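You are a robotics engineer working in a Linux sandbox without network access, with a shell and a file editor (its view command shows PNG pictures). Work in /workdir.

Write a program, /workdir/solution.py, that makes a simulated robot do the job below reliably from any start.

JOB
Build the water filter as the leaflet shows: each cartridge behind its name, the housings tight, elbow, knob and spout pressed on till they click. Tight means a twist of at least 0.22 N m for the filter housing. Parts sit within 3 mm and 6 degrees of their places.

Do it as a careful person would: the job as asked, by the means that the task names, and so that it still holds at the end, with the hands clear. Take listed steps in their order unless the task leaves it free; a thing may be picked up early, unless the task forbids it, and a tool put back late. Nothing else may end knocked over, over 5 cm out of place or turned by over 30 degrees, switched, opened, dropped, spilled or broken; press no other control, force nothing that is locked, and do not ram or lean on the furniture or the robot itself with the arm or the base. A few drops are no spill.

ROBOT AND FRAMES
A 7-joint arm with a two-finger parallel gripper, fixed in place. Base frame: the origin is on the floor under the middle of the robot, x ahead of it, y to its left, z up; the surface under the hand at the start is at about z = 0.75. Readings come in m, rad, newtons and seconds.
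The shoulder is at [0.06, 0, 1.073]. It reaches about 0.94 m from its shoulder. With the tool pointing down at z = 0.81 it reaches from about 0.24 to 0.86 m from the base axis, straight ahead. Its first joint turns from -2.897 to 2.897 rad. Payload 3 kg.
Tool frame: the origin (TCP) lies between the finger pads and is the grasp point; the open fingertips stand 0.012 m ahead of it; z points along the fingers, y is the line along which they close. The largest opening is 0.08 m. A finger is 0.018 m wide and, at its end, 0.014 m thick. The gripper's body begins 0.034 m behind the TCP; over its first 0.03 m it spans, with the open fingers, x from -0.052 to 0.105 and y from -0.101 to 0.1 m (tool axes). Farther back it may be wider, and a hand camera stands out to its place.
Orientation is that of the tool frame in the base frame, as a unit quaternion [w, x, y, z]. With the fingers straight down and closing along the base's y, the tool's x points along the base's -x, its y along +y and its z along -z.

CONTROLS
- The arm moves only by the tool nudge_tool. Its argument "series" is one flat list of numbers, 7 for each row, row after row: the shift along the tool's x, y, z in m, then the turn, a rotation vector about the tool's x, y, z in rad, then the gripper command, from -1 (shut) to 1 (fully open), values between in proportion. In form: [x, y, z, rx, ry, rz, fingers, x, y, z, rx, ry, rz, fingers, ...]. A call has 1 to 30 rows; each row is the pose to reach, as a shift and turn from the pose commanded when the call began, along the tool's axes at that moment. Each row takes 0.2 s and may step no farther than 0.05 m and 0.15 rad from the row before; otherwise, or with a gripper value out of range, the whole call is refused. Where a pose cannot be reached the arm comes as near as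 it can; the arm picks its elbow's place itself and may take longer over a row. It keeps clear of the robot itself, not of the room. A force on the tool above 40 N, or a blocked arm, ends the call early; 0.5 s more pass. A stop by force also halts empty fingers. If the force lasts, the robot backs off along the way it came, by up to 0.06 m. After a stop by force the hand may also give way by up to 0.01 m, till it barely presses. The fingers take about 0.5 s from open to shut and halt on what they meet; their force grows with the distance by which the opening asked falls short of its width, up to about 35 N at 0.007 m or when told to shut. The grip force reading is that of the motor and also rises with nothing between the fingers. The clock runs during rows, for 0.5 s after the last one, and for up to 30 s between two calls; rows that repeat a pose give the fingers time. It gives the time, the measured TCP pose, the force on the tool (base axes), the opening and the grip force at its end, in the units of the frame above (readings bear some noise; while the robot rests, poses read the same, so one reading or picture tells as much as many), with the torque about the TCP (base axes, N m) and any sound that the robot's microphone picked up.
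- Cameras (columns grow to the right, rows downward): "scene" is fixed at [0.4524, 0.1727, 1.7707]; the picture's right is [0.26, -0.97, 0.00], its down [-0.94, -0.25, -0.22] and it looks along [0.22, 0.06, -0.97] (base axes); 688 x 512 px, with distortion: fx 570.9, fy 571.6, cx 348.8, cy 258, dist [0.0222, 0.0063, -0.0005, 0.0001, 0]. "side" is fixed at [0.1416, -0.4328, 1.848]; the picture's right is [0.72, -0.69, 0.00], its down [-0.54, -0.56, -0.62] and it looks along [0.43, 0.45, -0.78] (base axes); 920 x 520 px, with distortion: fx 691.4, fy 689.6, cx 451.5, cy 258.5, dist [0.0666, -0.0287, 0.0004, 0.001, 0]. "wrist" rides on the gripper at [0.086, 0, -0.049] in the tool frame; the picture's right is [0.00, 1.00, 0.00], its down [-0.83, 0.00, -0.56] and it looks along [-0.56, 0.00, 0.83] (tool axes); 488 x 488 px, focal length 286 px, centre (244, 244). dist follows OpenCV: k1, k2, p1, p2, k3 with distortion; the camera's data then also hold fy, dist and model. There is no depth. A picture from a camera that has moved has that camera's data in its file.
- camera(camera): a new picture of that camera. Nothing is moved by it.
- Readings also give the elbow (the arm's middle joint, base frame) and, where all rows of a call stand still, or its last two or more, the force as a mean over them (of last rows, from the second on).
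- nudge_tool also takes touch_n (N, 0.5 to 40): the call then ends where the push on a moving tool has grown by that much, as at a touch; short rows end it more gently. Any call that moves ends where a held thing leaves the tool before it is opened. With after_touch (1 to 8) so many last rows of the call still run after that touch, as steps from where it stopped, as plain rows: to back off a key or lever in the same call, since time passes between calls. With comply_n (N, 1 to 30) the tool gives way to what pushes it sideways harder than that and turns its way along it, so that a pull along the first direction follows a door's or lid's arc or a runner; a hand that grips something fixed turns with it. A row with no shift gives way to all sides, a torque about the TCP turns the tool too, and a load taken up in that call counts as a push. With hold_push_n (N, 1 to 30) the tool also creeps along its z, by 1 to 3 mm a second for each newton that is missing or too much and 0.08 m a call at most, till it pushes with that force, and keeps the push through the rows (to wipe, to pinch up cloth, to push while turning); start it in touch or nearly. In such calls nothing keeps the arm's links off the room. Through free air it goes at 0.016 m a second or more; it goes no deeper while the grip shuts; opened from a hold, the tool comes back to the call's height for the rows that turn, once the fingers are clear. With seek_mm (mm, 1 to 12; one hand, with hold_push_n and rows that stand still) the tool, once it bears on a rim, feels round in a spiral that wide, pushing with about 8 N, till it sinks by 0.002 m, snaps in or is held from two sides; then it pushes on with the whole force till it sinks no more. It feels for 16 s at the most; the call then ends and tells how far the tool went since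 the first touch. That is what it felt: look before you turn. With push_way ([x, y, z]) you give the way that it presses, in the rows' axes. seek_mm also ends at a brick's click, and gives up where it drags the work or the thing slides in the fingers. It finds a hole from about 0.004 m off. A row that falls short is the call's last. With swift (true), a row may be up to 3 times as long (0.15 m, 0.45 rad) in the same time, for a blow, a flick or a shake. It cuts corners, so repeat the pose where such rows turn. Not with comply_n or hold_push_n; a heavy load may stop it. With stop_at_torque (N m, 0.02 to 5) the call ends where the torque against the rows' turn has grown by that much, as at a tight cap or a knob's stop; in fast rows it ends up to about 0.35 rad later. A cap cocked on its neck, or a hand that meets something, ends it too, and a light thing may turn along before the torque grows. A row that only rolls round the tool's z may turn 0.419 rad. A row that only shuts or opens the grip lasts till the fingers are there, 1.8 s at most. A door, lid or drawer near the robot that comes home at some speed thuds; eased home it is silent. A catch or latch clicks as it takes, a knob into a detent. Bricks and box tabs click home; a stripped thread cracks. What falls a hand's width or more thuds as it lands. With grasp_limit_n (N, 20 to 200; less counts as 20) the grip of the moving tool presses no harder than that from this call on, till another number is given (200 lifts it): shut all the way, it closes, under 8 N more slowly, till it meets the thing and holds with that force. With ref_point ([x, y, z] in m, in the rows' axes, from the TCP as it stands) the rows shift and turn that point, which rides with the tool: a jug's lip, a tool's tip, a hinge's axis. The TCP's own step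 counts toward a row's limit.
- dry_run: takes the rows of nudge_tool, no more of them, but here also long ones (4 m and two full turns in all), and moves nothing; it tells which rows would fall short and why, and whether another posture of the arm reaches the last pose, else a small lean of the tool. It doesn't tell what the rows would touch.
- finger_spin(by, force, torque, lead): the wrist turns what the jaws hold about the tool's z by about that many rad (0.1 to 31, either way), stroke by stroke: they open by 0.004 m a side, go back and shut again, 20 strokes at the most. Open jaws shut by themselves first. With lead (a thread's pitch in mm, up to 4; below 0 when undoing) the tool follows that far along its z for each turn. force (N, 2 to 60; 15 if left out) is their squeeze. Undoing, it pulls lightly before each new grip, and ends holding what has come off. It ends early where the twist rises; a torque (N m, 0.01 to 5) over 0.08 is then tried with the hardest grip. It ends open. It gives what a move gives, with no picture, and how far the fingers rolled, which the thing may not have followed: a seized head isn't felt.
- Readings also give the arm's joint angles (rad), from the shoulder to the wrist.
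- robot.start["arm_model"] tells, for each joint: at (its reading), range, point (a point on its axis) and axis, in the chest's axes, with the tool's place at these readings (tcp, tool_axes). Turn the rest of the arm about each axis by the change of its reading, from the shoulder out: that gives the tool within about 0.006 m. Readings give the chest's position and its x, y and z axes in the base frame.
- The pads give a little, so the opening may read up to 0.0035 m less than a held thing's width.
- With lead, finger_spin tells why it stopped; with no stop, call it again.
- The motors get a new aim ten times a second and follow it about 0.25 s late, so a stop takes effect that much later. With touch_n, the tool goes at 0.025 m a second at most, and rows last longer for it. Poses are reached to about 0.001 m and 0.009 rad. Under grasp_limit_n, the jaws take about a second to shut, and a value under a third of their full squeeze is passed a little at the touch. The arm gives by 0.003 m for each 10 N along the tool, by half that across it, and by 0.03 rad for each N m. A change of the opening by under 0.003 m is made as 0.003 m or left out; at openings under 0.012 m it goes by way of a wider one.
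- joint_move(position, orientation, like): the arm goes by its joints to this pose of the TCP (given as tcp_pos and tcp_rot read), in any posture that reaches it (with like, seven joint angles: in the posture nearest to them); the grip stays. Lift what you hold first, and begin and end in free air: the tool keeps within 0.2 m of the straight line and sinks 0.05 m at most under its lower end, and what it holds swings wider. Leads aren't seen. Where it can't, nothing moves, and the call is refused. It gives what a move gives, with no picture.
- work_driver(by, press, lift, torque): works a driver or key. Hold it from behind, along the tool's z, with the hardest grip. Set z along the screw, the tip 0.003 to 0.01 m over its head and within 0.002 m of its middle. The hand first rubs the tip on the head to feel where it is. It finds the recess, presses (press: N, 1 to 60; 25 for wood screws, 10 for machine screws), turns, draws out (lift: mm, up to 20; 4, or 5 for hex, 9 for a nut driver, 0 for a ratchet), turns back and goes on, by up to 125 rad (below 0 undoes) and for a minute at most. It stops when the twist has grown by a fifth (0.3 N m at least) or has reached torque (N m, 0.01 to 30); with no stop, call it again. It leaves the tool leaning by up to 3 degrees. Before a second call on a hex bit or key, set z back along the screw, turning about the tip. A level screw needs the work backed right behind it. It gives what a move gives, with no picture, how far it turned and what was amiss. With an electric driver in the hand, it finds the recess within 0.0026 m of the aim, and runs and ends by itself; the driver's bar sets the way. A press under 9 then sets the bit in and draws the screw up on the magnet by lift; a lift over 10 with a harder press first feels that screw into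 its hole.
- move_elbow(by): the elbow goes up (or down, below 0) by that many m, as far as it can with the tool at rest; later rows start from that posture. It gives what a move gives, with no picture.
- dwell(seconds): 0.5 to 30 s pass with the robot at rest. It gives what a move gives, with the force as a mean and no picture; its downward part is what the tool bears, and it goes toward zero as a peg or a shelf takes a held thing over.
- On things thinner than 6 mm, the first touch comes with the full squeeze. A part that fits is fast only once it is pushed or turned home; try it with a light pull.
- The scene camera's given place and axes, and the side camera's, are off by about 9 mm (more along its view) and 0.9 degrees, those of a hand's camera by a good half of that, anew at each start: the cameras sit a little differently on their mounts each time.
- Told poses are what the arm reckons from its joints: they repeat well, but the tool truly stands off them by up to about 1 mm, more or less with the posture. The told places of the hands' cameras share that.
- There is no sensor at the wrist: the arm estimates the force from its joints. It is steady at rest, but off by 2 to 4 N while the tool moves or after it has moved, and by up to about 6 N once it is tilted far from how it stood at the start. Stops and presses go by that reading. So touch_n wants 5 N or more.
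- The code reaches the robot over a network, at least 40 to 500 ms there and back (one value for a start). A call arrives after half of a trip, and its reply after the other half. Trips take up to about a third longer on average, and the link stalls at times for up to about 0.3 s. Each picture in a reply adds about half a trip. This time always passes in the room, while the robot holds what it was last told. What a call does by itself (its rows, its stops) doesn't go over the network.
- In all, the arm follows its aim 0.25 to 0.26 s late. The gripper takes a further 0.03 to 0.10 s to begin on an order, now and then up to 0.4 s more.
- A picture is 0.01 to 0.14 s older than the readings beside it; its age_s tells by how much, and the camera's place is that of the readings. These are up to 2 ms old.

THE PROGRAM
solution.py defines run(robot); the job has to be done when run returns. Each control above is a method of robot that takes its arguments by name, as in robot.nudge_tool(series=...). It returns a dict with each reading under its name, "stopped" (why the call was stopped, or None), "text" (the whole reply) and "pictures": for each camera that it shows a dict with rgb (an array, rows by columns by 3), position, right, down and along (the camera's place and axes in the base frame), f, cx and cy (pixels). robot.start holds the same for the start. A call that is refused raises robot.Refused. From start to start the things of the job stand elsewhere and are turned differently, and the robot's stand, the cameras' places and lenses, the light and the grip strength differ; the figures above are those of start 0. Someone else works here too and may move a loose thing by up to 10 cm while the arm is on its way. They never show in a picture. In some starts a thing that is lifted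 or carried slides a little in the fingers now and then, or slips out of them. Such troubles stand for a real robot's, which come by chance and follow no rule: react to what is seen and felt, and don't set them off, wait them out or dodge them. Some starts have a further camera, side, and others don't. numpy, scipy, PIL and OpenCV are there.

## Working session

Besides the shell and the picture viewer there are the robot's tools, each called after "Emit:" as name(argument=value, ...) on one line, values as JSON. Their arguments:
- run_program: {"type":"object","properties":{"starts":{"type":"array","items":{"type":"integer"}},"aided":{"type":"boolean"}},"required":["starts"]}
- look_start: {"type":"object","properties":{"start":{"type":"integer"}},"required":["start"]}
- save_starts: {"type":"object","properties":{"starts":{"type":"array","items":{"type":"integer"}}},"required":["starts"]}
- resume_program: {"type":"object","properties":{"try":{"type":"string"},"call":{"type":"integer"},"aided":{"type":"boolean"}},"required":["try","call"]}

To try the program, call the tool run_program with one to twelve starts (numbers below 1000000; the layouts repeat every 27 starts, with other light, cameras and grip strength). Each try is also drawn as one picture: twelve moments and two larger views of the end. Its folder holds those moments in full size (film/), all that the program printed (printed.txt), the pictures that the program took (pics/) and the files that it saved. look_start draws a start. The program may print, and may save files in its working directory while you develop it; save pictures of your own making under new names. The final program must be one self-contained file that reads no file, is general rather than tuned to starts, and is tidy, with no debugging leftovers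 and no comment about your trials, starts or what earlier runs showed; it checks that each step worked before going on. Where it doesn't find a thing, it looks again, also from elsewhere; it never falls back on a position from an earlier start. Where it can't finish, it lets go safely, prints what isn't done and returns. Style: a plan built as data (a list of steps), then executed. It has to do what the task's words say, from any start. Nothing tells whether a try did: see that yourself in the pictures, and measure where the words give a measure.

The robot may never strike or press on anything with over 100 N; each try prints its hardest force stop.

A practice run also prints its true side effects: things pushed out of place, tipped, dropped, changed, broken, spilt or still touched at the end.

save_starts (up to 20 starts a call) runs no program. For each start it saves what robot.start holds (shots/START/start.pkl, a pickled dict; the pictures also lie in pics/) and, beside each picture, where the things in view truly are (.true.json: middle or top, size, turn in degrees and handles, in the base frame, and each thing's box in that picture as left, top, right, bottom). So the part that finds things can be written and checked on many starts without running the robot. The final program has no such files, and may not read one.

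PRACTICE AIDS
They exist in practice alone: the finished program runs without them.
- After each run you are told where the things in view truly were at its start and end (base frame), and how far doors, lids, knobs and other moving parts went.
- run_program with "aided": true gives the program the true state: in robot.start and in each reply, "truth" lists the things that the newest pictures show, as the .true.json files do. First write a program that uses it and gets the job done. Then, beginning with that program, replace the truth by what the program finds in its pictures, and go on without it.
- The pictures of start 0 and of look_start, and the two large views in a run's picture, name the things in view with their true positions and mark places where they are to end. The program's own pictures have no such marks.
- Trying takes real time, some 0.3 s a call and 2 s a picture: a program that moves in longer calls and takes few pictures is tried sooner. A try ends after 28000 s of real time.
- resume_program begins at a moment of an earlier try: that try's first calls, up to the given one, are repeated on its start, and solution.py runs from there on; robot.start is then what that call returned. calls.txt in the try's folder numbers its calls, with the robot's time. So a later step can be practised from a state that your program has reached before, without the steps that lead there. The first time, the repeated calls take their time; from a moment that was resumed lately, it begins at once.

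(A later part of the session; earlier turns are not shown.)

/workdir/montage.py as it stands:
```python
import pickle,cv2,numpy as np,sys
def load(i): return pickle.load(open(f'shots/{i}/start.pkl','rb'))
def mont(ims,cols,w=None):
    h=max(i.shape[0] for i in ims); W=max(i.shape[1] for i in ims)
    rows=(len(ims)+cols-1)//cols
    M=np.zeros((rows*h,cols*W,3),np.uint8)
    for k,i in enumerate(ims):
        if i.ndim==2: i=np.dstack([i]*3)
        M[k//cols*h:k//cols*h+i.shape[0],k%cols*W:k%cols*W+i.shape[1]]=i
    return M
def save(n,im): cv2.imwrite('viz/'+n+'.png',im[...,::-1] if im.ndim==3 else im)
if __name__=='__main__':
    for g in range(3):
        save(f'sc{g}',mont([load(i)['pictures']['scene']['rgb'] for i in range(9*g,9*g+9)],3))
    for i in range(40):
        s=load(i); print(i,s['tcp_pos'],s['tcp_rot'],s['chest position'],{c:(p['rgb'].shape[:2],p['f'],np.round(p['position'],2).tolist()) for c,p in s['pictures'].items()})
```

```bash
cd /workdir; cat src/g_route.py src/h_hand.py
```

```text
# ---------------------------------------------------------------------------------------------
# Choosing grips, and stops on the way where one grip cannot do
# ---------------------------------------------------------------------------------------------

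BACK_OUT = pose_of(-0.04 * Z)
REGRIP_COST = 8.0
REPEAT_COST = 5.0
DEAD_END_COST = 200.0


class Place(NamedTuple):
    """A pose on a carrier (None: the table), and the depth by which a part goes into it."""
    carrier: Thing
    local: np.ndarray
    depth: float = 0.0

    @property
    def pose(self):
        return self.local if self.carrier is None else self.carrier.pose @ self.local


class Stop(NamedTuple):
    """A place to leave a part at, the pose that it then settles in, and the cost of the risk."""
    place: Place
    pose: np.ndarray
    risk: float = 0.0


class Room:
    """Rates tool poses by the room about the hand and the arm, and by their ease of reach.

    The fingers close about level, unless they may do so `aslant`."""

    def __init__(self, bench, *without, pins=False, aslant=False):
        self.bench, self.linkage = bench, bench.arm.linkage
        self.most_roll = 0.72 if aslant else 0.24
        self.firm = bench.relief(*without, heaps=False, pins=pins)
        self.heaped = bench.relief(*without)

    def costs(self, tools, openings):
        """Infinite where the tool cannot stand, or cannot back out along the fingers."""
        costs = np.full(len(tools), np.inf)
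        tilts = np.arccos(np.clip(-tools[:, 2, 2], -1, 1))
        stretch = np.maximum(self.linkage.stretch(tools), self.linkage.stretch(tools @ BACK_OUT))
        worth = np.flatnonzero((tilts < 68 * DEG) & (abs(tools[:, 2, 1]) < self.most_roll)
                               & (stretch < Linkage.REACH))
        for batch in np.array_split(worth, 1 + len(worth) // 300):
            if len(batch):
                costs[batch] = self.crowding(tools[batch], openings[batch])
        for tried in self.bench.tried:
            change = (tools - tried)[:, :3] / [0.4, 0.4, 0.4, 0.02]
            costs += REPEAT_COST * np.exp(-(change ** 2).sum((1, 2)))
        return (costs + 1.5 * tilts ** 2 + 10 * tools[:, 2, 1] ** 2
                + 100 * np.maximum(stretch - Linkage.EASY_REACH, 0))

    def crowding(self, tools, openings):
        costs, gap = np.full(len(tools), np.inf), self.firm.gap
        fingers, hand = finger_points(tools, openings), placed(tools, HAND)
        scraping = np.maximum(0.5 * MM - gap(fingers), 0)
        free = np.flatnonzero(scraping < 2 * MM)
        free = free[gap(hand[free]) > 3 * MM]
        if len(free):
            _, margins, forearms = self.linkage.solve(tools[free])
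            back = BACK_OUT[2, 3] * tools[free, None, :3, 2]
            fingers, body = fingers[free], np.concatenate([hand[free], forearms], 1)
            near = np.minimum(gap(fingers + 5 * MM * Z), gap(fingers + back / 2))
            wide = np.min([gap(body), gap(body + back), gap(fingers + back) + 2 * MM], 0)
            indoors = self.bench.indoors(body[:, ::7] + back, 0.02)
            sound = (margins > 0.08) & (wide > 3 * MM) & indoors
            brushing = np.maximum(6 * MM - self.heaped.gap(body), 0)
            costs[free[sound]] = (8 * np.exp(-np.maximum(near, -MM) / (2.5 * MM))
                                  + 12 * np.exp(-np.maximum(wide, 0) / (4 * MM))
                                  + 150 * brushing + 10 * np.maximum(0.35 - margins, 0))[sound]
        return costs + 8 * scraping / MM

    def rate(self, kind, poses):
        """For a part at each pose: the cost of each grip, and its best spin about its own axis."""
        spins = SPINS if kind.round else SPINS[:1]
        holds, _, openings, _ = (np.array(column)[:, None] for column in zip(*kind.grips))
        tools = np.array(poses)[:, None, None] @ spins @ holds
        openings = np.broadcast_to(openings, tools.shape[:3])
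        costs = self.costs(tools.reshape(-1, 4, 4), openings.ravel()).reshape(openings.shape)
        return costs.min(2), spins[costs.argmin(2)]


class Route:
    """The cheapest way of a part to its place, with up to three stops to change the grip.

    With `via_stop` it does not go there directly. No stop lies near a thing to `spare`."""

    def __init__(self, bench, thing, goal, via_stop=False, spare=None):
        self.bench, self.thing, self.kind, self.goal = bench, thing, thing.kind, goal
        self.via_stop, self.spare = via_stop, spare
        if bench.held is thing:
            self.kind = replace(self.kind, grips=[bench.grip, *self.kind.grips])
        self.room = Room(bench, thing, aslant=thing.astray)
        self.own = np.array([grip.cost for grip in self.kind.grips])
        (direct,), (self.goal_spins,) = Room(bench, thing).rate(self.kind, [goal.pose])
        self.direct = direct + self.own

    def stops(self):
        """The stops that have room for the part."""
        stops = self.stops_in_holders() + self.stops_on_table()
        if self.spare:
            stops = [stop for stop in stops if length(stop.pose[:3, 3] - self.spare.middle) > 0.1]
        return [stop for stop in stops if self.room.firm.gap(
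            placed(stop.place.pose, self.kind.shape.outline) + (stop.place.depth + 2 * MM) * Z) > 0]

    def stops_in_holders(self):
        places = [Place(self.bench.tray, pose, 14 * MM) for holder in self.bench.holders
                  for pose in holder @ pose_of(2 * MM * Z) @ SPINS if self.kind.stemmed]
        return [Stop(place, place.pose) for place in places]

    def stops_on_table(self):
        """A part is left in one of its rests; one that has gone astray also just as it lies."""
        kind, spot, stops = self.kind, self.free_spot(), []
        rests = [(rest, 0) for rest in kind.rests[kind.stemmed:3]]
        if self.thing.astray and self.thing.pose[2, 2] < 0.95:
            rests.append((self.thing.pose, 6))
        for rest, risk in rests if spot is not None else ():
            for yaw in SPINS[:1] if kind.spins_freely(rest) else SPINS[::2]:
                for tilt in (0, -30 * DEG, 30 * DEG) if kind.squat and not risk else (0,):
                    poses = [yaw @ rest @ turned(Y, angle) for angle in (tilt, 0)]
                    left, settled = (shifted(pose, spot - self.footing(pose)) for pose in poses)
                    stops.append(Stop(Place(None, left), settled, risk + 3 * bool(tilt)))
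        return stops

    def footing(self, pose):
        """The point under the part's middle, level with its lowest point."""
        points = placed(pose, self.kind.shape.skin)
        return np.r_[points[:, :2].mean(0), points[:, 2].min()]

    def free_spot(self):
        """A bare place on the table, within easy reach and far from everything."""
        bench, cells = self.bench, self.bench.clear
        if not len(cells):
            return None
        others = np.vstack([some(bench.heaps, 500) if len(bench.heaps) else bench.heaps,
                            *(thing.outline for thing in bench.things(self.thing))])
        room = KDTree(others[:, :2]).query(cells[:, :2])[0]
        awkwardness = 0.5 * abs(bench.arm.linkage.radius(cells) - 0.45)
        return cells[np.argmax(np.minimum(room, 0.13) - awkwardness)]

    @cached_property
    def detour(self):
        """For each grip: the cost by way of the best stop, and that stop."""
        stops = self.stops()
        if not stops:
            return np.full(len(self.own), np.inf), [None] * len(self.own)
        places, poses, risks = zip(*stops)
        leaving, spins = self.room.rate(self.kind, [place.pose for place in places])
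        taking = leaving.copy()
        tilted = [k for k, place in enumerate(places) if not np.allclose(place.pose, poses[k])]
        if tilted:
            taking[tilted] = self.room.rate(self.kind, [poses[k] for k in tilted])[0]
        leaving += np.array(risks)[:, None]
        onward = self.direct
        for _ in range(3):
            rest_of_way = np.minimum((taking + onward).min(1, keepdims=True), DEAD_END_COST)
            costs = leaving + rest_of_way + REGRIP_COST + self.own
            onward = np.minimum(self.direct, costs.min(0))
        return costs.min(0), [places[k]._replace(local=places[k].local @ spins[k, grip])
                              for grip, k in enumerate(costs.argmin(0))]

    def first_grip(self):
        """The grip to take the part with, if there is one."""
        room = Room(self.bench, self.thing, pins=True, aslant=True)
        (costs,), (spins,) = room.rate(self.kind, [self.thing.pose])
        totals = costs + (np.inf if self.via_stop else self.direct)
        if totals.min() > costs.min() + REGRIP_COST + 2 and np.isfinite(costs).any():
            totals = np.minimum(totals, costs + self.detour[0])
        if totals.min() > DEAD_END_COST:
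            return None
        best = int(np.argmin(totals))
        grip = self.kind.grips[best]
        return grip._replace(tool=spins[best] @ grip.tool)

    def destination(self):
        """Where to go with the part as it is held: to the goal or to a stop."""
        direct = np.inf if self.via_stop else self.direct[0]
        if direct > REGRIP_COST + 2 and self.detour[0][0] < direct:
            return self.detour[1][0]
        if not np.isfinite(direct):
            raise Mishap("there is no room to put it down")
        return self.goal._replace(local=self.goal.local @ self.goal_spins[0])


# ---------------------------------------------------------------------------------------------
# Taking, carrying and fastening
# ---------------------------------------------------------------------------------------------

TIGHTENING_TORQUE = 0.32
THREAD_PITCH = 3.0
PROBES = [*(4 * MM * circle(Z, 6)), *(7.5 * MM * circle(Z, 10))]
SLIDES = [np.array([aside * MM, 0, down * MM, 0, pitch * DEG, 0]) for aside, down, pitch in (
    (0, 0, 0), (0, 6, 0), (0, 12, 0), (0, 18, 0), (0, 25, 0), (-6, 0, 0), (6, 0, 0),
    (0, 0, -8), (0, 0, 8), (0, 0, -16), (0, 0, 16))]


class Hold:
    """Follows a part in the fingers by how its look changes from the moment of the grasp.

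    A part is taken to slide downward, unless the picture shows that it turned or went aside.
    A long slide is readily believed only of a big part, whose outline cannot be mistaken."""

    TURNS = np.array([2, 3, 3]) * DEG

    def __init__(self, kind, in_hand, tool, view):
        self.shape, self.downward = kind.shape, self.downward_in(tool)
        self.is_big = kind.round and kind.shape.size > 0.04
        self.lever = length(placed(in_hand, kind.shape.outline)).max()
        first = self.appearance(tool @ in_hand, tool, view, (2 * MM, 2 * MM), self.TURNS)
        self.bias, self.clarity = between(first.pose, tool @ in_hand), first.support

    @staticmethod
    def downward_in(tool):
        return np.arctan2(-tool[2, 0], -tool[2, 2])

    def appearance(self, pose, tool, view, leeway, turns, slide=None):
        """The fit to a view: a close one, or a loose one that begins with the part slid."""
        pivot = tool @ turned(Y, self.downward)
        if slide is not None and self.is_big:
            pose, slide = shifted(pose, slide[2] * pivot[:3, 2]), slide * [1, 1, 0, 1, 1, 1]
        guess = Guess(Body(self.shape, pose), pivot, [leeway[0], 0.5 * MM, leeway[1], *turns])
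        if slide is not None:
            guess.change, guess.doubt = slide, guess.doubt * [1, 1, 2, 1, 3, 1]
        fit([view], [guess], blur=2 if slide is None else 6)
        return guess

    def update(self, in_hand, tool, view):
        """The part's pose in the tool's frame, given where it was before."""
        swing, self.downward = self.downward_in(tool) - self.downward, self.downward_in(tool)
        across_sight = length(unit(tool[:3, 3] - view.eye)[:2])
        likely = (0.03 + np.array([np.sin(swing) ** 2, 2 * across_sight ** 6])) * MM
        pose = tool @ in_hand @ np.linalg.inv(self.bias)
        best = self.appearance(pose, tool, view, likely, [0.4 * MM / self.lever] * 3)
        for leeway, slides, gain in ((likely, [None], 0.08), (likely, SLIDES, 0.1),
                                     ((3 * MM, 2 * MM), SLIDES, 0.3)):
            if best.support < self.clarity - gain:
                rival = max((self.appearance(pose, tool, view, leeway, self.TURNS, slide)
                             for slide in slides), key=lambda guess: guess.support)
                if rival.support > best.support + gain:
                    best = rival
        if best.support < support([view], Body(self.shape, pose)) + 0.15:
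            return in_hand
        return between(tool, best.pose @ self.bias)


class Hand:
    """What the hand can do with things. Each action checks itself, and raises Mishap if amiss."""

    def __init__(self, bench):
        self.bench, self.arm, self.hold = bench, bench.arm, None

    def approach(self, thing, grip, views):
        """Brings the open fingers round a thing, after a last look from just before it."""
        bench, arm = self.bench, self.arm
        bench.tried.append(thing.pose @ grip.tool)
        arm.set_fingers(grip.opening)
        bench.go(thing.pose @ grip.tool @ BACK_OUT)
        view = bench.snap()
        bench.refine(thing, [*views, view], 2 * MM)
        if bench.support(thing, [view]) < 0.25:
            thing.found = False
            raise Mishap("it is not where it was seen")
        tool = thing.pose @ grip.tool
        arm.move_freely(tool @ pose_of(-0.03 * Z))
        if arm.feel(tool) > 2.5 * MM:
            arm.move(tool @ BACK_OUT)
            raise Mishap("the fingers met something on their way to it")

    def grasp(self, thing, grip, views):
        bench, arm = self.bench, self.arm
        self.approach(thing, grip, views)
        arm.set_fingers(0)
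        if abs(arm.width - grip.width) > 3 * MM:
            self.back_out(grip.opening)
            raise Mishap("the fingers did not close on it as they should")
        bench.held, bench.grip = thing, grip
        self.hold = Hold(thing.kind, bench.in_hand, arm.pose, bench.snap())

    def rise(self, height):
        arm = self.arm
        return arm.move(arm.within_reach(shifted(arm.pose, height * Z)), 0.006)

    def back_out(self, opening):
        arm = self.arm
        arm.set_fingers(opening)
        arm.expect_free(arm.move(arm.within_reach(arm.pose @ BACK_OUT), 0.008))

    def let_go(self, opening=None):
        bench, thing = self.bench, self.bench.held
        thing.pose, thing.astray, bench.held = self.arm.pose @ bench.in_hand, False, None
        self.back_out(opening or bench.grip.opening)

    def check_hold(self, view):
        """Sees how the part sits in the fingers. Returns how far it has strayed."""
        bench, before = self.bench, self.bench.load()
        in_hand = self.hold.update(bench.in_hand, self.arm.pose, view)
        bench.grip = bench.grip._replace(tool=np.linalg.inv(in_hand))
        return length(bench.load() - before).max()

    def lift(self):
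        """Lifts the part off its place. If it slides through the fingers, it is put back."""
        bench, arm = self.bench, self.arm
        start, grip = arm.pose, bench.grip
        arm.expect_free(self.rise(0.025))
        self.check_hold(bench.snap())
        if length((bench.in_hand @ grip.tool)[:3, 3]) > 10 * MM:
            arm.feel(start)
            self.let_go()
            raise Mishap("it slid through the fingers as it was lifted")

    def over(self, place, height):
        """The tool's pose that has the part at some height over a place."""
        return shifted(place.pose, height * Z) @ self.bench.grip.tool

    def aim(self, place):
        """Checks by sight both the hold and the thing that the part is to go on."""
        bench, view = self.bench, self.bench.snap()
        if self.check_hold(view) > 6 * MM:
            raise Mishap("it has slid in the fingers")
        if place.carrier and bench.share_in_sight(place.carrier, view) > 0.1:
            bench.refine(place.carrier, [view], 2 * MM)
            if bench.support(place.carrier, [view]) < 0.25:
                place.carrier.found = False
                raise Mishap(f"the {place.carrier.name} is not where it was seen")

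    def bring(self, place):
        """Carries the part to just above a place."""
        bench, arm = self.bench, self.arm
        bench.tried.append(self.over(place, 0))
        low = self.over(place, place.depth + 5 * MM)
        outline = np.vstack([placed(low, np.vstack([HAND, bench.load()])),
                             *finger_points(low[None], arm.width)])
        bench.go(arm.within_reach(shifted(low, max(bench.relief().lift_to_clear(outline), 0) * Z)))
        self.aim(place)
        arm.move_freely(self.over(place, place.depth + 5 * MM), 0.01)
        self.aim(place)
        arm.move_freely(self.over(place, place.depth + 4 * MM))

    def drop(self, place):
        """Lets a ring fall over its boss; the fingers part no more than the pin allows."""
        self.arm.feel(self.over(place, 0))
        self.let_go(9 * MM)

    def height_over(self, place):
        return (self.arm.pose - self.over(place, 0))[2, 3]

    def lower(self, place):
        """Lowers the part until it bears on something. Tells whether it went in."""
        arm = self.arm
        arm.feel(shifted(arm.pose, -(self.height_over(place) + 4 * MM) * Z), 6)
        if self.height_over(place) > 4 * MM and not arm.clicked:
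            arm.push_down(8, 3 * MM)
        return self.height_over(place) < 6.5 * MM or arm.clicked

    def insert(self, place):
        """Lowers the part into a place; if it lands on the rim, it is tried a little aside."""
        if self.lower(place):
            return
        for aside in placed(turned(Z, len(self.bench.tried)), PROBES):
            self.rise(4 * MM)
            self.arm.move_freely(shifted(self.over(place, place.depth + 4 * MM), aside))
            self.arm.feel(shifted(self.arm.pose, -8 * MM * Z), 6)
            if self.height_over(place) < place.depth - 2.5 * MM and self.lower(place):
                return
        raise Mishap("it did not find its way in")

    def stand(self, place):
        """Lowers the part until it stands, and lets go."""
        if place.depth:
            self.insert(place)
        elif self.arm.feel(self.over(place, -4 * MM)) > 10 * MM:
            raise Mishap("it came to rest too high")
        self.let_go()

    def cover(self, place):
        """Lowers a housing over its cartridge onto the thread, and lets go."""
        arm = self.arm
        if arm.feel(self.over(place, 12 * MM)) > 3 * MM:
            raise Mishap("it caught on its way down")
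        self.aim(place)
        arm.move(self.over(place, 11 * MM))
        arm.feel(self.over(place, -4 * MM))
        if self.height_over(place) > 6 * MM:
            arm.push_down(8, 5 * MM)
        if self.height_over(place) > 6 * MM:
            raise Mishap("it came to rest too high")
        self.let_go()

    def press(self, place):
        """Pushes the part in, harder each time, until it clicks, and lets go."""
        self.insert(place)
        for force, seek in ((16, 0), (24, 0), (30, 3 * MM), (30, 0)):
            if not self.arm.clicked:
                self.arm.push_down(force, seek)
        if not self.arm.clicked:
            raise Mishap("it did not click")
        self.let_go()

    def straddle(self, tools, costs, opening):
        """Takes the open fingers down to the cheapest of some tool poses, and returns it."""
        if not np.isfinite(costs).any():
            raise Mishap("its seat is out of reach")
        tool = tools[np.argmin(costs)]
        self.bench.tried.append(tool)
        self.arm.set_fingers(opening)
        self.bench.go(tool @ BACK_OUT)
        if self.arm.feel(tool) > 2.5 * MM:
            raise Mishap("the fingers met something on their way down")
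        return tool

    def unhook(self, thing, seat, aside):
        """Pushes a ring that hangs on the pin, some way aside, back over its boss."""
        bench, arm = self.bench, self.arm
        tools = shifted(seat, aside / 2 - 2.3 * MM * Z) @ SPINS @ SEAL_PRESS.tool
        costs = Room(bench, thing).costs(tools, np.full(len(tools), 0.08))
        tool = self.straddle(tools, costs - 100 * (tools[:, :3, 1] @ unit(aside)) ** 2, 0.08)
        arm.feel(shifted(tool, -aside / 2))
        arm.set_fingers(SEAL_PRESS.width + 11 * MM)
        self.back_out(SEAL_PRESS.opening)

    def pat_down(self, thing, seat):
        """Centres a ring on its boss and presses it down on both sides, for it may hang askew."""
        bench, arm = self.bench, self.arm
        aside = (thing.pose - seat)[:3, 3] * [1, 1, 0]
        if length(aside) > 7 * MM:
            self.unhook(thing, seat, aside)
        slope = thing.pose[:3, 2] - Z
        across = unit(slope) if length(slope) > 6 * DEG else arm.pose[:3, 1]
        tools = seat @ SPINS @ SEAL_PRESS.tool
        costs = Room(bench, thing, bench.base).costs(tools, np.full(len(tools), SEAL_PRESS.opening))
        costs -= 20 * (tools[:, :3, 1] @ across) ** 2 + tools[:, :3, 1] @ arm.pose[:3, 1]
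        tool = self.straddle(tools, costs, SEAL_PRESS.opening)
        arm.set_fingers(SEAL_PRESS.width + 10 * MM)
        arm.move_freely(shifted(tool, 18 * MM * Z), 0.006)
        arm.set_fingers(SEAL_PRESS.width)
        arm.feel(tool, stride=0.0015)
        self.back_out(SEAL_PRESS.width + 4 * MM)

    def tighten(self, thing, seat):
        """Screws a standing housing down until the twist is reached."""
        bench, arm = self.bench, self.arm
        tools = shifted(seat, (thing.pose - seat)[2, 3] * Z) @ SPINS @ CAP_GRIP.tool
        costs = Room(bench, thing).costs(tools, np.full(len(tools), CAP_GRIP.opening))
        self.straddle(tools, costs, CAP_GRIP.opening)
        for _ in range(3):
            stopped = arm.note(bench.robot.finger_spin(by=16, force=30, torque=TIGHTENING_TORQUE,
                                                       lead=THREAD_PITCH))
            if stopped:
                break
        self.back_out(CAP_GRIP.opening)
        if "rose to the torque" not in (stopped or ""):
            raise Mishap(f"it did not come tight ({stopped})")

    def slide(self, thing, shift, views):
        """Slides a thing along the table."""
        bench, arm = self.bench, self.arm
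        (costs,), _ = Room(bench).rate(thing.kind, [thing.pose])
        costs += [grip.cost for grip in thing.kind.grips]
        if not np.isfinite(costs).any():
            raise Mishap(f"there is no way to grip the {thing.name}")
        grip = thing.kind.grips[np.argmin(costs)]
        self.grasp(thing, grip, views)
        try:
            arm.expect_free(arm.move(shifted(arm.pose, shift), 0.005))
        finally:
            self.let_go()

    def recover(self):
        """Gets the hand back into free air, and notes whether and how it still holds its part."""
        bench, arm = self.bench, self.arm
        if bench.held and arm.width < bench.grip.width / 2:
            lost, bench.held = bench.held, None
            lost.pose, lost.found = arm.pose @ bench.in_hand, False
            arm.note(bench.robot.dwell(seconds=2))
        self.rise(0.025)
        if bench.held:
            self.check_hold(bench.snap())
```

```bash
cd /workdir; cat src/i_plan.py; cat dev.py inject.py; cat rp.py
```

```text
# ---------------------------------------------------------------------------------------------
# The plan and its execution
# ---------------------------------------------------------------------------------------------

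ATTEMPTS = 16


class Step(NamedTuple):
    """A part and its seat on the base (mm).

    It is let go `release` above the seat, after going `depth` into or over what takes it.
    `fasten` takes it there from just above. `secure` follows, with `secure_grip`, once it is on
    its seat to within `leeway` (mm aside, mm above and degrees).
    """
    name: str
    kind: Kind
    at: tuple
    height: float
    depth: float
    fasten: Callable
    release: float = 0.0
    secure: Callable = None
    secure_grip: Grip = None
    leeway: tuple = (4, 12, 4.5)

    @property
    def seat(self):
        return pose_of(np.r_[self.at, self.height] * MM)

    def goal(self, base):
        return Place(base, shifted(self.seat, self.release * MM * Z), self.depth * MM)

    def misfit(self, base, thing):
        """How far a part is aside of the seat and above it, and by what angle it is turned."""
        offset = between(base.pose @ self.seat, thing.pose)
        angle = np.arccos(min(offset[2, 2], 1)) if self.kind.round else length(turn_of(offset))
        return length(offset[:2, 3]), offset[2, 3], angle

    def is_engaged(self, base, thing):
        leeway = np.multiply(self.leeway, (MM, MM, DEG))
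        return thing.found and thing.kind is self.kind and all(self.misfit(base, thing) < leeway)

    def is_home(self, base, thing):
        aside, above, angle = self.misfit(base, thing)
        return aside < 4 * MM and above < 2.8 * MM and angle < 4.5 * DEG


class Builder:
    """Carries out the steps of a plan, and checks each of them."""

    def __init__(self, robot, plan):
        self.robot, self.to_do = robot, list(plan)
        self.bench = Bench(robot, [Thing(step.name, step.kind) for step in plan])
        self.hand, self.arm = Hand(self.bench), self.bench.arm
        self.approved_site, self.tries_with_grip, self.hemmed_in = np.zeros(3), 0, set()

    def attempt(self, name, stage):
        """Repeats a stage until it tells of success."""
        troubled = False
        for _ in range(ATTEMPTS):
            try:
                if troubled:
                    self.hand.recover()
                troubled = False
                if stage():
                    return True
            except (Mishap, self.robot.Refused) as trouble:
                print(f"{name}: {trouble}")
                troubled = True
        return False

    def strain(self, shift):
        """The cost of the most awkward step that is left, with the base shifted."""
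        trial, due, worst = copy.copy(self.bench), self.bench.due, 0.0
        trial.base = replace(trial.base, pose=shifted(trial.base.pose, shift))
        if due.astray:
            worst = Room(trial, due, aslant=True).rate(due.kind, [due.pose])[0].min() - 5
        for step in self.to_do:
            kind = replace(step.kind, grips=[step.secure_grip]) if step.secure else step.kind
            part = Thing(step.name, kind, found=True)
            trial.loose = [part]
            worst = max(worst, Route(trial, part, step.goal(trial.base)).direct.min())
            trial.join_to_base(part, step.seat)
        return min(worst, DEAD_END_COST)

    def better_site(self):
        """The shift of the base that is needed to reach its seats or a part behind it, if any."""
        bench, base = self.bench, self.bench.base
        best, least = None, self.strain(np.zeros(3)) - 2.5
        relief, homeward = bench.relief(base), self.arm.linkage.azimuth(base.middle) + np.pi
        for distance in (0.04, 0.08, 0.12, 0.16):
            for veer in (0, -0.3, 0.3, -0.7, 0.7):
                shift = distance * heading(homeward + veer)
                swept = base.outline + np.linspace(shift / 4, shift, 4)[:, None]
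                is_open = relief.is_bare(swept) and bench.indoors(swept, 0.01).all()
                if is_open and least > 3 + 15 * distance:
                    cost = self.strain(shift) + 15 * distance
                    if cost < least:
                        best, least = shift, cost
        return best

    def base_is_handy(self):
        """Tells whether the base stands well; if not, it is slid nearer."""
        bench, base = self.bench, self.bench.base
        bench.find_missing()
        if bench.due.astray or length(base.pose[:3, 3] - self.approved_site) > 0.015:
            shift = self.better_site()
            if shift is not None:
                self.hand.slide(base, shift, bench.locate(base))
                bench.locate(base)
                return False
            self.approved_site = base.pose[:3, 3].copy()
        return True

    def route(self, thing, via_stop=False):
        """The way of a part. One that is not yet due only goes aside, away from the one that is."""
        due = self.bench.due
        goal = next(step for step in self.to_do if step.kind is thing.kind).goal(self.bench.base)
        if thing is due:
            return Route(self.bench, thing, goal, via_stop)
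        return Route(self.bench, thing, goal, via_stop=True, spare=due)

    def take(self, thing):
        """Grasps a part, if there is a grip that leads on."""
        views = self.bench.locate(thing)
        grip = self.route(thing).first_grip()
        if grip is not None:
            self.hand.grasp(thing, grip, views)
            self.tries_with_grip, self.arm.clicked = 0, False
        return grip is not None

    def take_or_make_room(self, thing):
        """Grasps a part. If it is hemmed in, its like go first; then a neighbour is taken away."""
        if self.take(thing):
            return

        def leeway(other):
            offsets = other.outline - thing.middle
            return (length(offsets[:, :2]) - 0.6 * offsets[:, 2]).min()

        if thing in self.hemmed_in:
            for other in sorted(self.bench.loose, key=leeway):
                if other is not thing and leeway(other) < 0.04 and self.take(other):
                    return
        self.hemmed_in.add(thing)
        self.bench.loose.sort(key=lambda each: each is thing)
        raise Mishap("no grip leads to its place")

    def deliver(self, via_stop=False):
        """Takes the held part to its place and tells so, or else to a stop on the way."""
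        bench, hand, thing = self.bench, self.hand, self.bench.held
        self.tries_with_grip += 1
        bench.find_missing()
        route = self.route(thing, via_stop or self.tries_with_grip % 4 == 0)
        place = route.destination()
        hand.bring(place)
        if place.carrier is not bench.base:
            hand.stand(place)
            return False
        self.to_do[0].fasten(hand, place)
        thing.pose = route.goal.pose
        return True

    def inspect(self, thing):
        """Looks at a part on its seat from two sides, to see how it sits."""
        bench, base = self.bench, self.bench.base
        thing.pose = base.pose @ bench.seat
        views = [bench.look_at_thing(thing)]
        views.append(bench.look_at_thing(thing, views))
        base.found = bench.refine(base, views).support > 0.3
        thing.found = bench.is_seated(thing, views, least_support=0.4)
        if not thing.found:
            raise Mishap("it is not to be seen in its place")

    def advance(self):
        """Takes the next part one stage on. Tells whether it is now home."""
        bench, base, step = self.bench, self.bench.base, self.to_do[0]
        thing = next(each for each in bench.loose if each.kind is step.kind)
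        bench.due, bench.seat, pressed = thing, step.seat, step.fasten is Hand.press
        if not bench.held and not self.base_is_handy():
            return False
        self.to_do.sort(key=lambda each: not each.is_engaged(base, thing))
        if step is not self.to_do[0]:
            return False
        if not bench.held and not step.is_engaged(base, thing):
            self.take_or_make_room(thing)
            self.hand.lift()
        if bench.held:
            if not self.deliver():
                return False
        elif pressed and not self.arm.clicked:
            if not self.take(thing):
                raise Mishap("there is no grip to press it with")
            self.hand.press(step.goal(base))
        if step.secure:
            step.secure(self.hand, thing, base.pose @ step.seat)
        self.inspect(thing)
        if not step.is_home(base, thing) or pressed and not self.arm.clicked:
            return False
        bench.join_to_base(thing, step.seat)
        return True

    def do(self, step):
        self.bench.tried.clear()
        return self.attempt(step.name, self.advance)

    def build(self):
        if self.attempt("looking round", self.bench.survey):
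            while self.to_do and self.do(self.to_do[0]):
                self.to_do.pop(0)

    def withdraw(self):
        """Puts down what the hand still holds, and takes the hand clear."""
        bench, arm = self.bench, self.arm

        def put_aside():
            if bench.held:
                self.deliver(via_stop=True)
            return True

        def leave():
            if bench.held:
                arm.feel(shifted(arm.pose, (TABLE - arm.pose[2, 3]) * Z))
                self.hand.let_go()
            return not self.hand.rise(max(TABLE + 0.28 - arm.pose[2, 3], 0.01))

        self.attempt("putting down", put_aside)
        self.attempt("withdrawing", leave)


PLAN = [
    *(Step("seal ring", RING, boss, PLATE_TOP, 0, Hand.drop, release=17,
           secure=Hand.pat_down, secure_grip=SEAL_PRESS, leeway=(21, 19, 40)) for boss in BOSSES),
    Step("sediment cartridge", SEDIMENT, BOSSES[0], BOSS_TOP, 16, Hand.stand),
    Step("carbon cartridge", CARBON, BOSSES[1], BOSS_TOP, 16, Hand.stand),
    Step("mineral cartridge", MINERAL, BOSSES[2], BOSS_TOP, 16, Hand.stand),
    *(Step("housing", HOUSING, boss, 32, 94, Hand.cover, release=6,
           secure=Hand.tighten, secure_grip=CAP_GRIP) for boss in BOSSES),
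    Step("elbow", ELBOW, INLET, 30, 14, Hand.press),
    Step("knob", KNOB, VALVE, 33.3, 12, Hand.press),
    Step("spout", SPOUT, OUTLET, 30, 14, Hand.press),
]


def run(robot):
    builder = Builder(robot, PLAN)
    builder.build()
    builder.withdraw()
    if builder.to_do:
        print("Not done:", ", ".join(step.name for step in builder.to_do))
    else:
        print("The water filter is built.")


# ---- development only ----
import pickle, time, traceback, sys, resource
def usage(): return 'cpu %.0f rss %.0f' % (time.process_time(), resource.getrusage(0).ru_maxrss / 1000)

KNOWN = ('time', 'tcp_pos', 'tcp_rot', 'wrist_force', 'torque', 'gripper_width', 'finger_force', 'joint angles', 'elbow', 'joints allow', 'chest', 'mean force', 'stops so far', 'mean torque')


class Proxy:
    """Records everything for offline study."""
    def __init__(self, robot):
        self._r, self.log, self.Refused = robot, [], robot.Refused
        self.start = robot.start
        self.truth = []
        self._keep('start', {}, robot.start)

    def _keep(self, name, kw, r):
        r = dict(r)
        r['pictures'] = {c: dict(p, rgb=cv2.imencode('.jpg', np.asarray(p['rgb']), [cv2.IMWRITE_JPEG_QUALITY, 97, cv2.IMWRITE_JPEG_SAMPLING_FACTOR, cv2.IMWRITE_JPEG_SAMPLING_FACTOR_444])[1]) for c, p in (r.get('pictures') or {}).items() if name == 'camera' or c == 'scene'}
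        if r.get('truth'): self.truth = r['truth']
        self.log.append((name, kw, r))
        if name not in ('camera', 'start'):
            extra = [l for l in r['text'].split('\n') if l and not l.startswith(KNOWN)]
            if extra: say('   ', name, {k: v for k, v in kw.items() if k != 'series'}, 'z=%.4f' % r['tcp_pos'][2], 'F', r['wrist_force'], 'w', r['gripper_width'], ' | '.join(extra).replace('the force on the tool changed by as much as was asked', 'TOUCH').replace("; the commanded pose now lies on the row's line, as far along as the tool got", ''))

    def __getattr__(self, name):
        def call(**kw):
            r = getattr(self._r, name)(**kw)
            self._keep(name, kw, r)
            return r
        return call


DEV = dict(lines=[], states=[])
def say(*a):
    with open('trace.txt', 'a') as f:
        f.write(f"[{len(DEV['robot'].log) - 1 if 'robot' in DEV else 0}] " + ' '.join(map(str, a)) + '\n')
def mm(v): return np.round(np.asarray(v) * 1000, 1).tolist()
def dg(v): return np.round(np.degrees(v), 1).tolist()
def terr(thing):
    T = [t for t in DEV['robot'].truth if thing.name.split()[0] in t['name'] and 'centre' in t]
    if not T or thing.pose is None: return ''
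    m = thing.middle if thing.name != 'base' else thing.pose[:3, 3] + 0.029 * Z
    t = min(T, key=lambda t: length(m - t['centre']))
    return f"err{mm(m - t['centre'])}" + ('' if thing.name == 'base' else f" z{t['foot_top_z'][0]} t{t.get('tilt')}" + ('' if thing.kind.round else f" y{t['yaw']}"))
def wrap(cls, name, after=None, before=None):
    f = getattr(cls, name)
    def g(self, *a, **k):
        pre = before(self, *a, **k) if before else None
        r = f(self, *a, **k)
        if after: after(self, r, pre, *a, **k)
        return r
    setattr(cls, name, g)
_fit = fit
def fit(views, guesses, *a, **k):
    _fit(views, guesses, *a, **k); DEV['g'] = guesses
def state(b):
    DEV['states'].append(dict(call=len(DEV['robot'].log) - 1, off=b.mount.offset, cast=b.mount.cast, things=[(t.name, t.pose, t.found) for t in (b.base, *b.boards, *b.loose)], held=b.held and b.held.name, grip=b.grip and tuple(b.grip), holders=b.holders, tray=b.tray and b.boards.index(b.tray), fence=b.fence))
wrap(Bench, 'snap', lambda s, r, p: state(s))
wrap(Bench, 'support', lambda s, r, p, t, v: say('  support', t.name, '%.2f' % r, terr(t)))
wrap(Bench, 'spot', lambda s, r, p, t, v, *a, **k: DEV.get('surveyed') and say('  spot', t.name, r, len(v), terr(t)) or (not r and say('  MISSED', t.name)))
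wrap(Bench, 'find', None, lambda s, t: say('  FIND', t.name))
wrap(Bench, 'has_stayed', lambda s, r, p, t, v: say('  stayed', t.name, r, '%.2f' % s.likeness(t, v), terr(t)))
wrap(Bench, 'survey', lambda s, r, p: (DEV.update(surveyed=1), say('survey t=%.0f' % s.arm.reading['time'], mm(s.mount.offset[:3, 3]), dg(turn_of(s.mount.offset)))))
wrap(Hand, 'grasp', lambda s, r, p, t, g, v: say('  grasped w=%.1f' % (s.arm.width * 1000), 'bias', mm(s.hold.bias[:3, 3]), dg(turn_of(s.hold.bias)), '%.2f' % s.hold.clarity), lambda s, t, g, v: say('  grasp', t.name, 'w%.0f' % (g.width * 1000), 'lean', dg(length(lean_and_spin(t.pose @ g.tool)[0]))))
def _held(s, r, p, v):
    b = s.bench; d = b.in_hand @ np.linalg.inv(p); b.bodies()
    say('  hold', *((mm(d[:3, 3]), dg(turn_of(d))) if r > 1e-6 else ()), 'sup %.2f' % DEV['g'][0].support, terr(b.held))
wrap(Hand, 'check_hold', _held, lambda s, v: s.bench.in_hand)
wrap(Hand, 'bring', None, lambda s, p: say('  bring to', p.carrier.name if p.carrier else 'table', 'lean', dg(length(lean_and_spin(s.over(p, 0))[0]))))
wrap(Builder, 'inspect', lambda s, r, p, t: say('  inspect', t.name, mm(s.to_do[0].misfit(s.bench.base, t)[:2]), dg(s.to_do[0].misfit(s.bench.base, t)[2]), 'sup', [round(g.support, 2) for g in DEV['g']], terr(t)))
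wrap(Builder, 'do', None, lambda s, st: say('STEP', st.name, 't=%.0f' % s.bench.arm.reading['time'], usage()))
wrap(Arm, 'feel', lambda s, r, p, *a, **k: r > 0.0015 and say('  feel left %.1f' % (r * 1000)))
_print = print
def print(*a):
    say('!!', *a); DEV['n'] = DEV.get('n', 0) + 1
    if DEV['n'] < 6 or 'built' in a[0] or 'Not done' in a[0]: _print(*[str(x)[:300] for x in a])
_run = run
def run(robot):
    DEV['robot'] = robot = Proxy(robot)
    try:
        _run(robot)
    except Exception:
        print(traceback.format_exc())
    say('END', usage())
    pickle.dump(robot.log, open('log.pkl', 'wb'))
    pickle.dump(DEV['states'], open('states.pkl', 'wb'))
wrap(Builder, 'strain', lambda s, r, p, sh: say('  strain', mm(sh), '%.1f' % r))
wrap(Arm, 'push_down', lambda s, r, p, *a: say('  pushed', a, mm((s.pose - p)[:3, 3]), 'F', s.force, 't=%.0f' % s.reading['time']), lambda s, *a: s.pose)
wrap(Bench, 'is_seated', lambda s, r, p, t, v, *a, **k: (r or 'within' not in k) and t is s.due and say('  seated?', t.name, r, len(v), [round(g.support, 2) for g in DEV['g']][:3], terr(t)))


# ---- fault injection: every part is dropped once on its way ----
RNG = np.random.default_rng(int(time.time() * 1000) % 100000)
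DROPPED = []
_travel = Arm.travel
def travel(self, goal, relief, load=np.empty((0, 3))):
    bench = DEV['bench']; t = bench.held
    if not t or t is bench.base or t in DROPPED or RNG.random() < 0.0: return _travel(self, goal, relief, load)
    DROPPED.append(t)
    def follow(poses, **o):
        del self.follow
        poses = list(poses); k = int(RNG.integers(0, len(poses) - 1)); head, tail = poses[:max(k - 6, 0)], poses[max(k - 6, 0):k + 3]
        if head: self.follow(head)
        rows = []
        for i, p in enumerate(tail):
            s = between(self.pose, p); rows.append(np.r_[s[:3, 3], turn_of(s), -1 if i + len(head) < k else min((self.width + 0.012) / 0.04 - 1, 1)])
        self.note(self.robot.nudge_tool(series=np.concatenate(rows).tolist()))
        say('INJECT drop', t.name, k, len(poses), mm(self.pose[:3, 3]))
        self.robot.dwell(seconds=0.5); self.set_fingers(0)
        raise Mishap('the part slipped (injected)')
    self.follow = follow
    return _travel(self, goal, relief, load)
Arm.travel = travel
wrap(Bench, 'survey', None, lambda s: DEV.update(bench=s))
ATTEMPTS = 7
def build(self):
    res = []
    if self.attempt("looking round", self.bench.survey):
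        while self.to_do:
            ok = self.do(self.to_do[0]); step = self.to_do.pop(0)
            res.append(step.name[:3] + ('+' if ok else '-'))
            if not ok:
                say('GIVEN UP', step.name); b = self.bench
                if b.held: self.attempt('x', lambda: self.hand.let_go() or True)
                lost = [t for t in b.loose if not t.found]
                t = next((t for t in lost if t.kind is step.kind), None) or next(t for t in b.loose if t.kind is step.kind)
                b.loose.remove(t)
                for t in lost:
                    if t in b.loose and any(s.kind is t.kind for s in self.to_do):
                        try: b.find(t)
                        except Mishap:
                            b.loose.remove(t); self.to_do.remove(next(s for s in self.to_do if s.kind is t.kind)); res.append(t.name[:3] + '?')
    _print(' '.join(res))
Builder.build = build
def print(*a): say('!!', *a)
_find = Bench.sweep
def sweep(self, depth=0.0, wider=0.0):
    n = DEV['sweeps'] = DEV.get('sweeps', 0) + (wider > 0)
    if n > 3 and wider: raise Mishap('no more sweeps')
    return _find(self, depth, wider)
Bench.sweep = sweep
wrap(Builder, 'do', None, lambda s, st: DEV.update(sweeps=0))
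# offline replay of a clean run's survey from its pictures
from dv import *
import json
from PIL import Image
def pics(run):
    P=sorted([p[:-4] for p in glob.glob(f'runs/{run}/pics/*_wrist.png') if not p.split('/')[-1].startswith('000')],key=lambda p:int(p.split('/')[-1].split('_')[0]))
    return P
def load(p,w,mount):
    j=json.load(open(p+'.json')); j['rgb']=np.array(Image.open(p+'.png').convert('RGB'))
    r,d,a=map(np.array,(j['right'],j['down'],j['along']))
    x=unit(-0.83*d-0.56*a); z=unit(-0.56*d+0.83*a); R=np.c_[x,r,z]
    tool=np.eye(4); tool[:3,:3]=Rotation.from_matrix(R).as_matrix(); tool[:3,3]=np.array(j['position'])-tool[:3,:3]@CAMERA
    v=View(j,mount,np.split(finger_points(tool[None],w)[0],2)); v.tool=tool; return v
class Fake:
    Refused=Exception
    def __init__(s,n): s.start=pickle.load(open(f'shots/{n}/start.pkl','rb'))
def bench_for(run,n):
    b=Bench(Fake(n),[Thing(s.name,s.kind) for s in PLAN]); P=pics(run); b.seen=[]
    b.go=lambda t:None
    def snap():
        v=load(P[len(b.seen)],.08,b.mount); b.seen.append(v); return v
    b.snap=snap; b.look_at=lambda *a,**k:snap()
    return b
def truth(n):
    T={}
    for f in glob.glob(f'shots/{n}/pics/*.true.json'):
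        for t in json.load(open(f))['things']: T[t['name'],tuple(np.round(t.get('centre',[0]),2))]=t
    return list(T.values())
class Halt(Exception): pass
def surveyed(run):
    n=int(run.split('start')[1]); b=bench_for(run,n); f=f'/tmp/sv_{run}.pkl'
    if not os.path.exists(f):
        def loc(t): raise Halt
        b.locate=loc
        try: b.survey()
        except Halt: pass
        pickle.dump(([(t.pose,t.found) for t in (b.base,*b.boards,*b.loose)],b.mount.offset,b.mount.cast,b.fence),open(f,'wb'))
        b=bench_for(run,n)
    S,b.mount.offset,b.mount.cast,b.fence=pickle.load(open(f,'rb'))
    for t,(p,fd) in zip((b.base,*b.boards,*b.loose),S): t.pose,t.found=p,fd
    cams=[int(l.split()[0]) for l in open(f'runs/{run}/calls.txt') if l.strip().endswith('camera')]
    P=dict(zip(cams,pics(run)))
    b.view=lambda c,w=.064: load(P[c],w,b.mount)
    return b
```

```bash
cd /workdir; cp -r src src_038; cat sub.py; cat dv.py; cat o1.txt o2.txt; grep -n "likely" src/*.py
```

```text
def sub(path, *pairs):
    path='/workdir/src/'+path if '/' not in path else path
    s=open(path).read()
    for a,b in pairs:
        assert s.count(a)==1, (path,a,s.count(a))
        s=s.replace(a,b)
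    open(path,'w').write(s)
def cut(path, first, last, new):
    path='/workdir/src/'+path if '/' not in path else path
    s=open(path).read(); a=s.index(first); b=s.index(last,a) if last else len(s)
    open(path,'w').write(s[:a]+new+s[b:])
import pickle,glob,time,sys,os
exec(''.join(open(f'/workdir/src/{f}').read() for f in sorted(os.listdir('/workdir/src')) if f.endswith('.py')))
from montage import mont,save
from cam import bright
np.set_printoptions(precision=3,suppress=True,linewidth=170)
def surveys(): return {int(f.split('start')[1].split('/')[0]):f for f in sorted(glob.glob('/workdir/runs/01[01]*/survey.pkl'))}
def load_survey(i):
    d=pickle.load(open(surveys()[i],'rb')); mount=Mount(); views=[]; T={}
    for l in d['log']:
        p=l['pic']; p['rgb']=cv2.imdecode(p['rgb'],1)
        for t in l['truth'] or []: T[t['name'],tuple(np.round(t['centre'],2))]=t
        if l['cam']=='wrist':
            F=finger_points(l['tool'][None],l['width'])[0]; views.append(View(p,mount,np.split(F,2)))
    d['start']['pictures']['scene']['rgb']=cv2.imdecode(d['start']['pictures']['scene']['rgb'],1)
    return d,mount,views,list(T.values())
def draw(view,bodies,others=(),sc=1,crop=False,g=0.7):
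    P=[contour(b,view.eye)[0] for b in bodies]
    im=bright(view.rgb,g); lo=np.zeros(2,int)
    if P:
        P=np.vstack(P); P=P[view.shows(P)&~hidden(P,view.eye,[*bodies,*others])]; uv=view.project(P)
    else: uv=np.zeros((0,2))
    if crop and len(uv):
        lo=np.maximum(uv.min(0)-14,0).astype(int); hi=np.minimum(uv.max(0)+14,488).astype(int); sc=crop/(hi-lo).max(); im=im[lo[1]:hi[1],lo[0]:hi[0]]
    im=cv2.resize(im,None,fx=sc,fy=sc,interpolation=cv2.INTER_CUBIC)
    for u in (uv-lo+0.5)*sc-0.5: cv2.circle(im,(int(u[0]*8),int(u[1]*8)),7,(255,255,0),-1,cv2.LINE_AA,3)
    return im
def tpose(t,z=None): return pose_of((*t['centre'][:2],t['foot_top_z'][0] if z is None else z),t['yaw']*DEG*Z)
def load_log(pat):
    log=pickle.load(open(sorted(glob.glob(f'/workdir/runs/{pat}/log.pkl'))[-1],'rb'))
    for n,k,r in log:
        for p in r['pictures'].values(): p['rgb']=cv2.imdecode(p['rgb'],1)
    return log
def log_views(log,mount):
    """views with tool, width, truth, call number"""
    out=[]
    for c,(n,k,r) in enumerate(log):
        if 'tcp_pos' in r: tool=pose_of(r['tcp_pos'],Rotation.from_quat(np.roll(r['tcp_rot'],-1)).as_rotvec()); w=r['gripper_width']
        if n=='camera' and 'wrist' in r['pictures']:
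            v=View(r['pictures']['wrist'],mount,np.split(finger_points(tool[None],w)[0],2)); v.tool,v.width,v.truth,v.call=tool,w,r.get('truth'),c; out.append(v)
    return out
def all_truth(views):
    T={}
    for v in views:
        for t in v.truth or []: T[t['name'],tuple(np.round(t['centre'],2))]=t
    return list(T.values())
def sheet(views,cols=4,sc=.75,bodies=None):
    ims=[]
    for v in views:
        im=np.ascontiguousarray(np.uint8(draw(v,bodies or [],sc=sc,g=.8))); cv2.putText(im,str(v.call),(4,18),0,.6,(255,255,0),2); ims.append(im)
    save('m',mont(ims,cols))
KINDS={'seal ring':RING,'sediment cartridge':SEDIMENT,'carbon cartridge':CARBON,'mineral cartridge':MINERAL,'housing':HOUSING,'elbow':ELBOW,'knob':KNOB,'spout':SPOUT,'base':BASE,'board':BOARD}
def load_run(pat,calls=None):
    """views by call number, each with .state"""
    d=sorted(glob.glob(f'/workdir/runs/{pat}'))[-1]
    log=pickle.load(open(d+'/log.pkl','rb')); S={s['call']:s for s in pickle.load(open(d+'/states.pkl','rb'))}; out={}
    for c,(n,k,r) in enumerate(log):
        if 'tcp_pos' in r: tool=pose_of(r['tcp_pos'],Rotation.from_quat(np.roll(r['tcp_rot'],-1)).as_rotvec()); w=r['gripper_width']
        if c in S and (calls is None or (calls(S[c]) if callable(calls) else c in calls)):
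            m=Mount(); m.offset,m.cast=S[c]['off'],S[c]['cast']; p=dict(r['pictures']['wrist']); p['rgb']=cv2.imdecode(p['rgb'],1)
            v=View(p,m,np.split(finger_points(tool[None],w)[0],2)); v.tool,v.width,v.truth,v.call,v.state=tool,w,r.get('truth'),c,S[c]
            v.things=[Thing(n,KINDS[n],p,f) for n,p,f in S[c]['things']]
            v.held=S[c]['held'] and Thing(S[c]['held'],KINDS[S[c]['held']],tool@np.linalg.inv(S[c]['grip'][0]),True)
            out[c]=v
    return out
def label(im,t):
    im=np.ascontiguousarray(np.uint8(im)); cv2.putText(im,str(t),(4,18),0,.6,(255,255,0),2); return im
108 w0.3 true 0.77 false 0.29 w0.6 true 0.77 false 0.30 lowest elb 1.37 sed 1.50 
109 w0.3 true 0.74 false 0.00 w0.6 true 0.75 false 0.32 lowest spo 1.39 elb 1.43 
src/b_parts.py:133:    likely: the likeness from which it counts as seen; rests: its poses on level ground at height
src/b_parts.py:140:    likely: float
src/b_parts.py:195:    likely=0.45, spacing=8 * MM,
src/b_parts.py:203:BOARD = Kind(Shape(rounded_edge(160, 105, 8, 1), slab=(160, 105, 8, "green")), likely=0.3,
src/b_parts.py:218:    likely=0.36, rests=(np.eye(4), pose_of(8 * MM * Z)), slants=(30, 45, 60, 75), round=True,
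src/b_parts.py:224:def cartridge(colour, body_colour, likely):
src/b_parts.py:228:        likely, rests=(np.eye(4), lying(20.8)), slants=(30, 45, 60, 75), round=True,
src/b_parts.py:243:    likely=0.42, rests=(np.eye(4), lying(29)), slants=(30, 50, 70, 110, 130), round=True,
src/b_parts.py:252:    likely=0.45, rests=(np.eye(4), lying(14.6), pose_of(20 * MM * Z, np.pi * Y)),
src/b_parts.py:269:    likely=0.38, spacing=3 * MM, play=(2 * MM, 4 * DEG), faults=TWISTED, stemmed=True, squat=True)
src/b_parts.py:293:    likely=0.33, play=(3 * MM, 3 * DEG), faults=TWISTED, stemmed=True)
src/f_bench.py:182:        if score < lenience * thing.kind.likely:
src/f_bench.py:332:                if self.likeness(thing, [view]) < 0.75 * thing.kind.likely:
src/h_hand.py:49:        likely = (0.03 + np.array([np.sin(swing) ** 2, 2 * across_sight ** 6])) * MM
src/h_hand.py:51:        best = self.appearance(pose, tool, view, likely, [0.4 * MM / self.lever] * 3)
src/h_hand.py:52:        for leeway, slides, gain in ((likely, [None], 0.08), (likely, SLIDES, 0.1),
```

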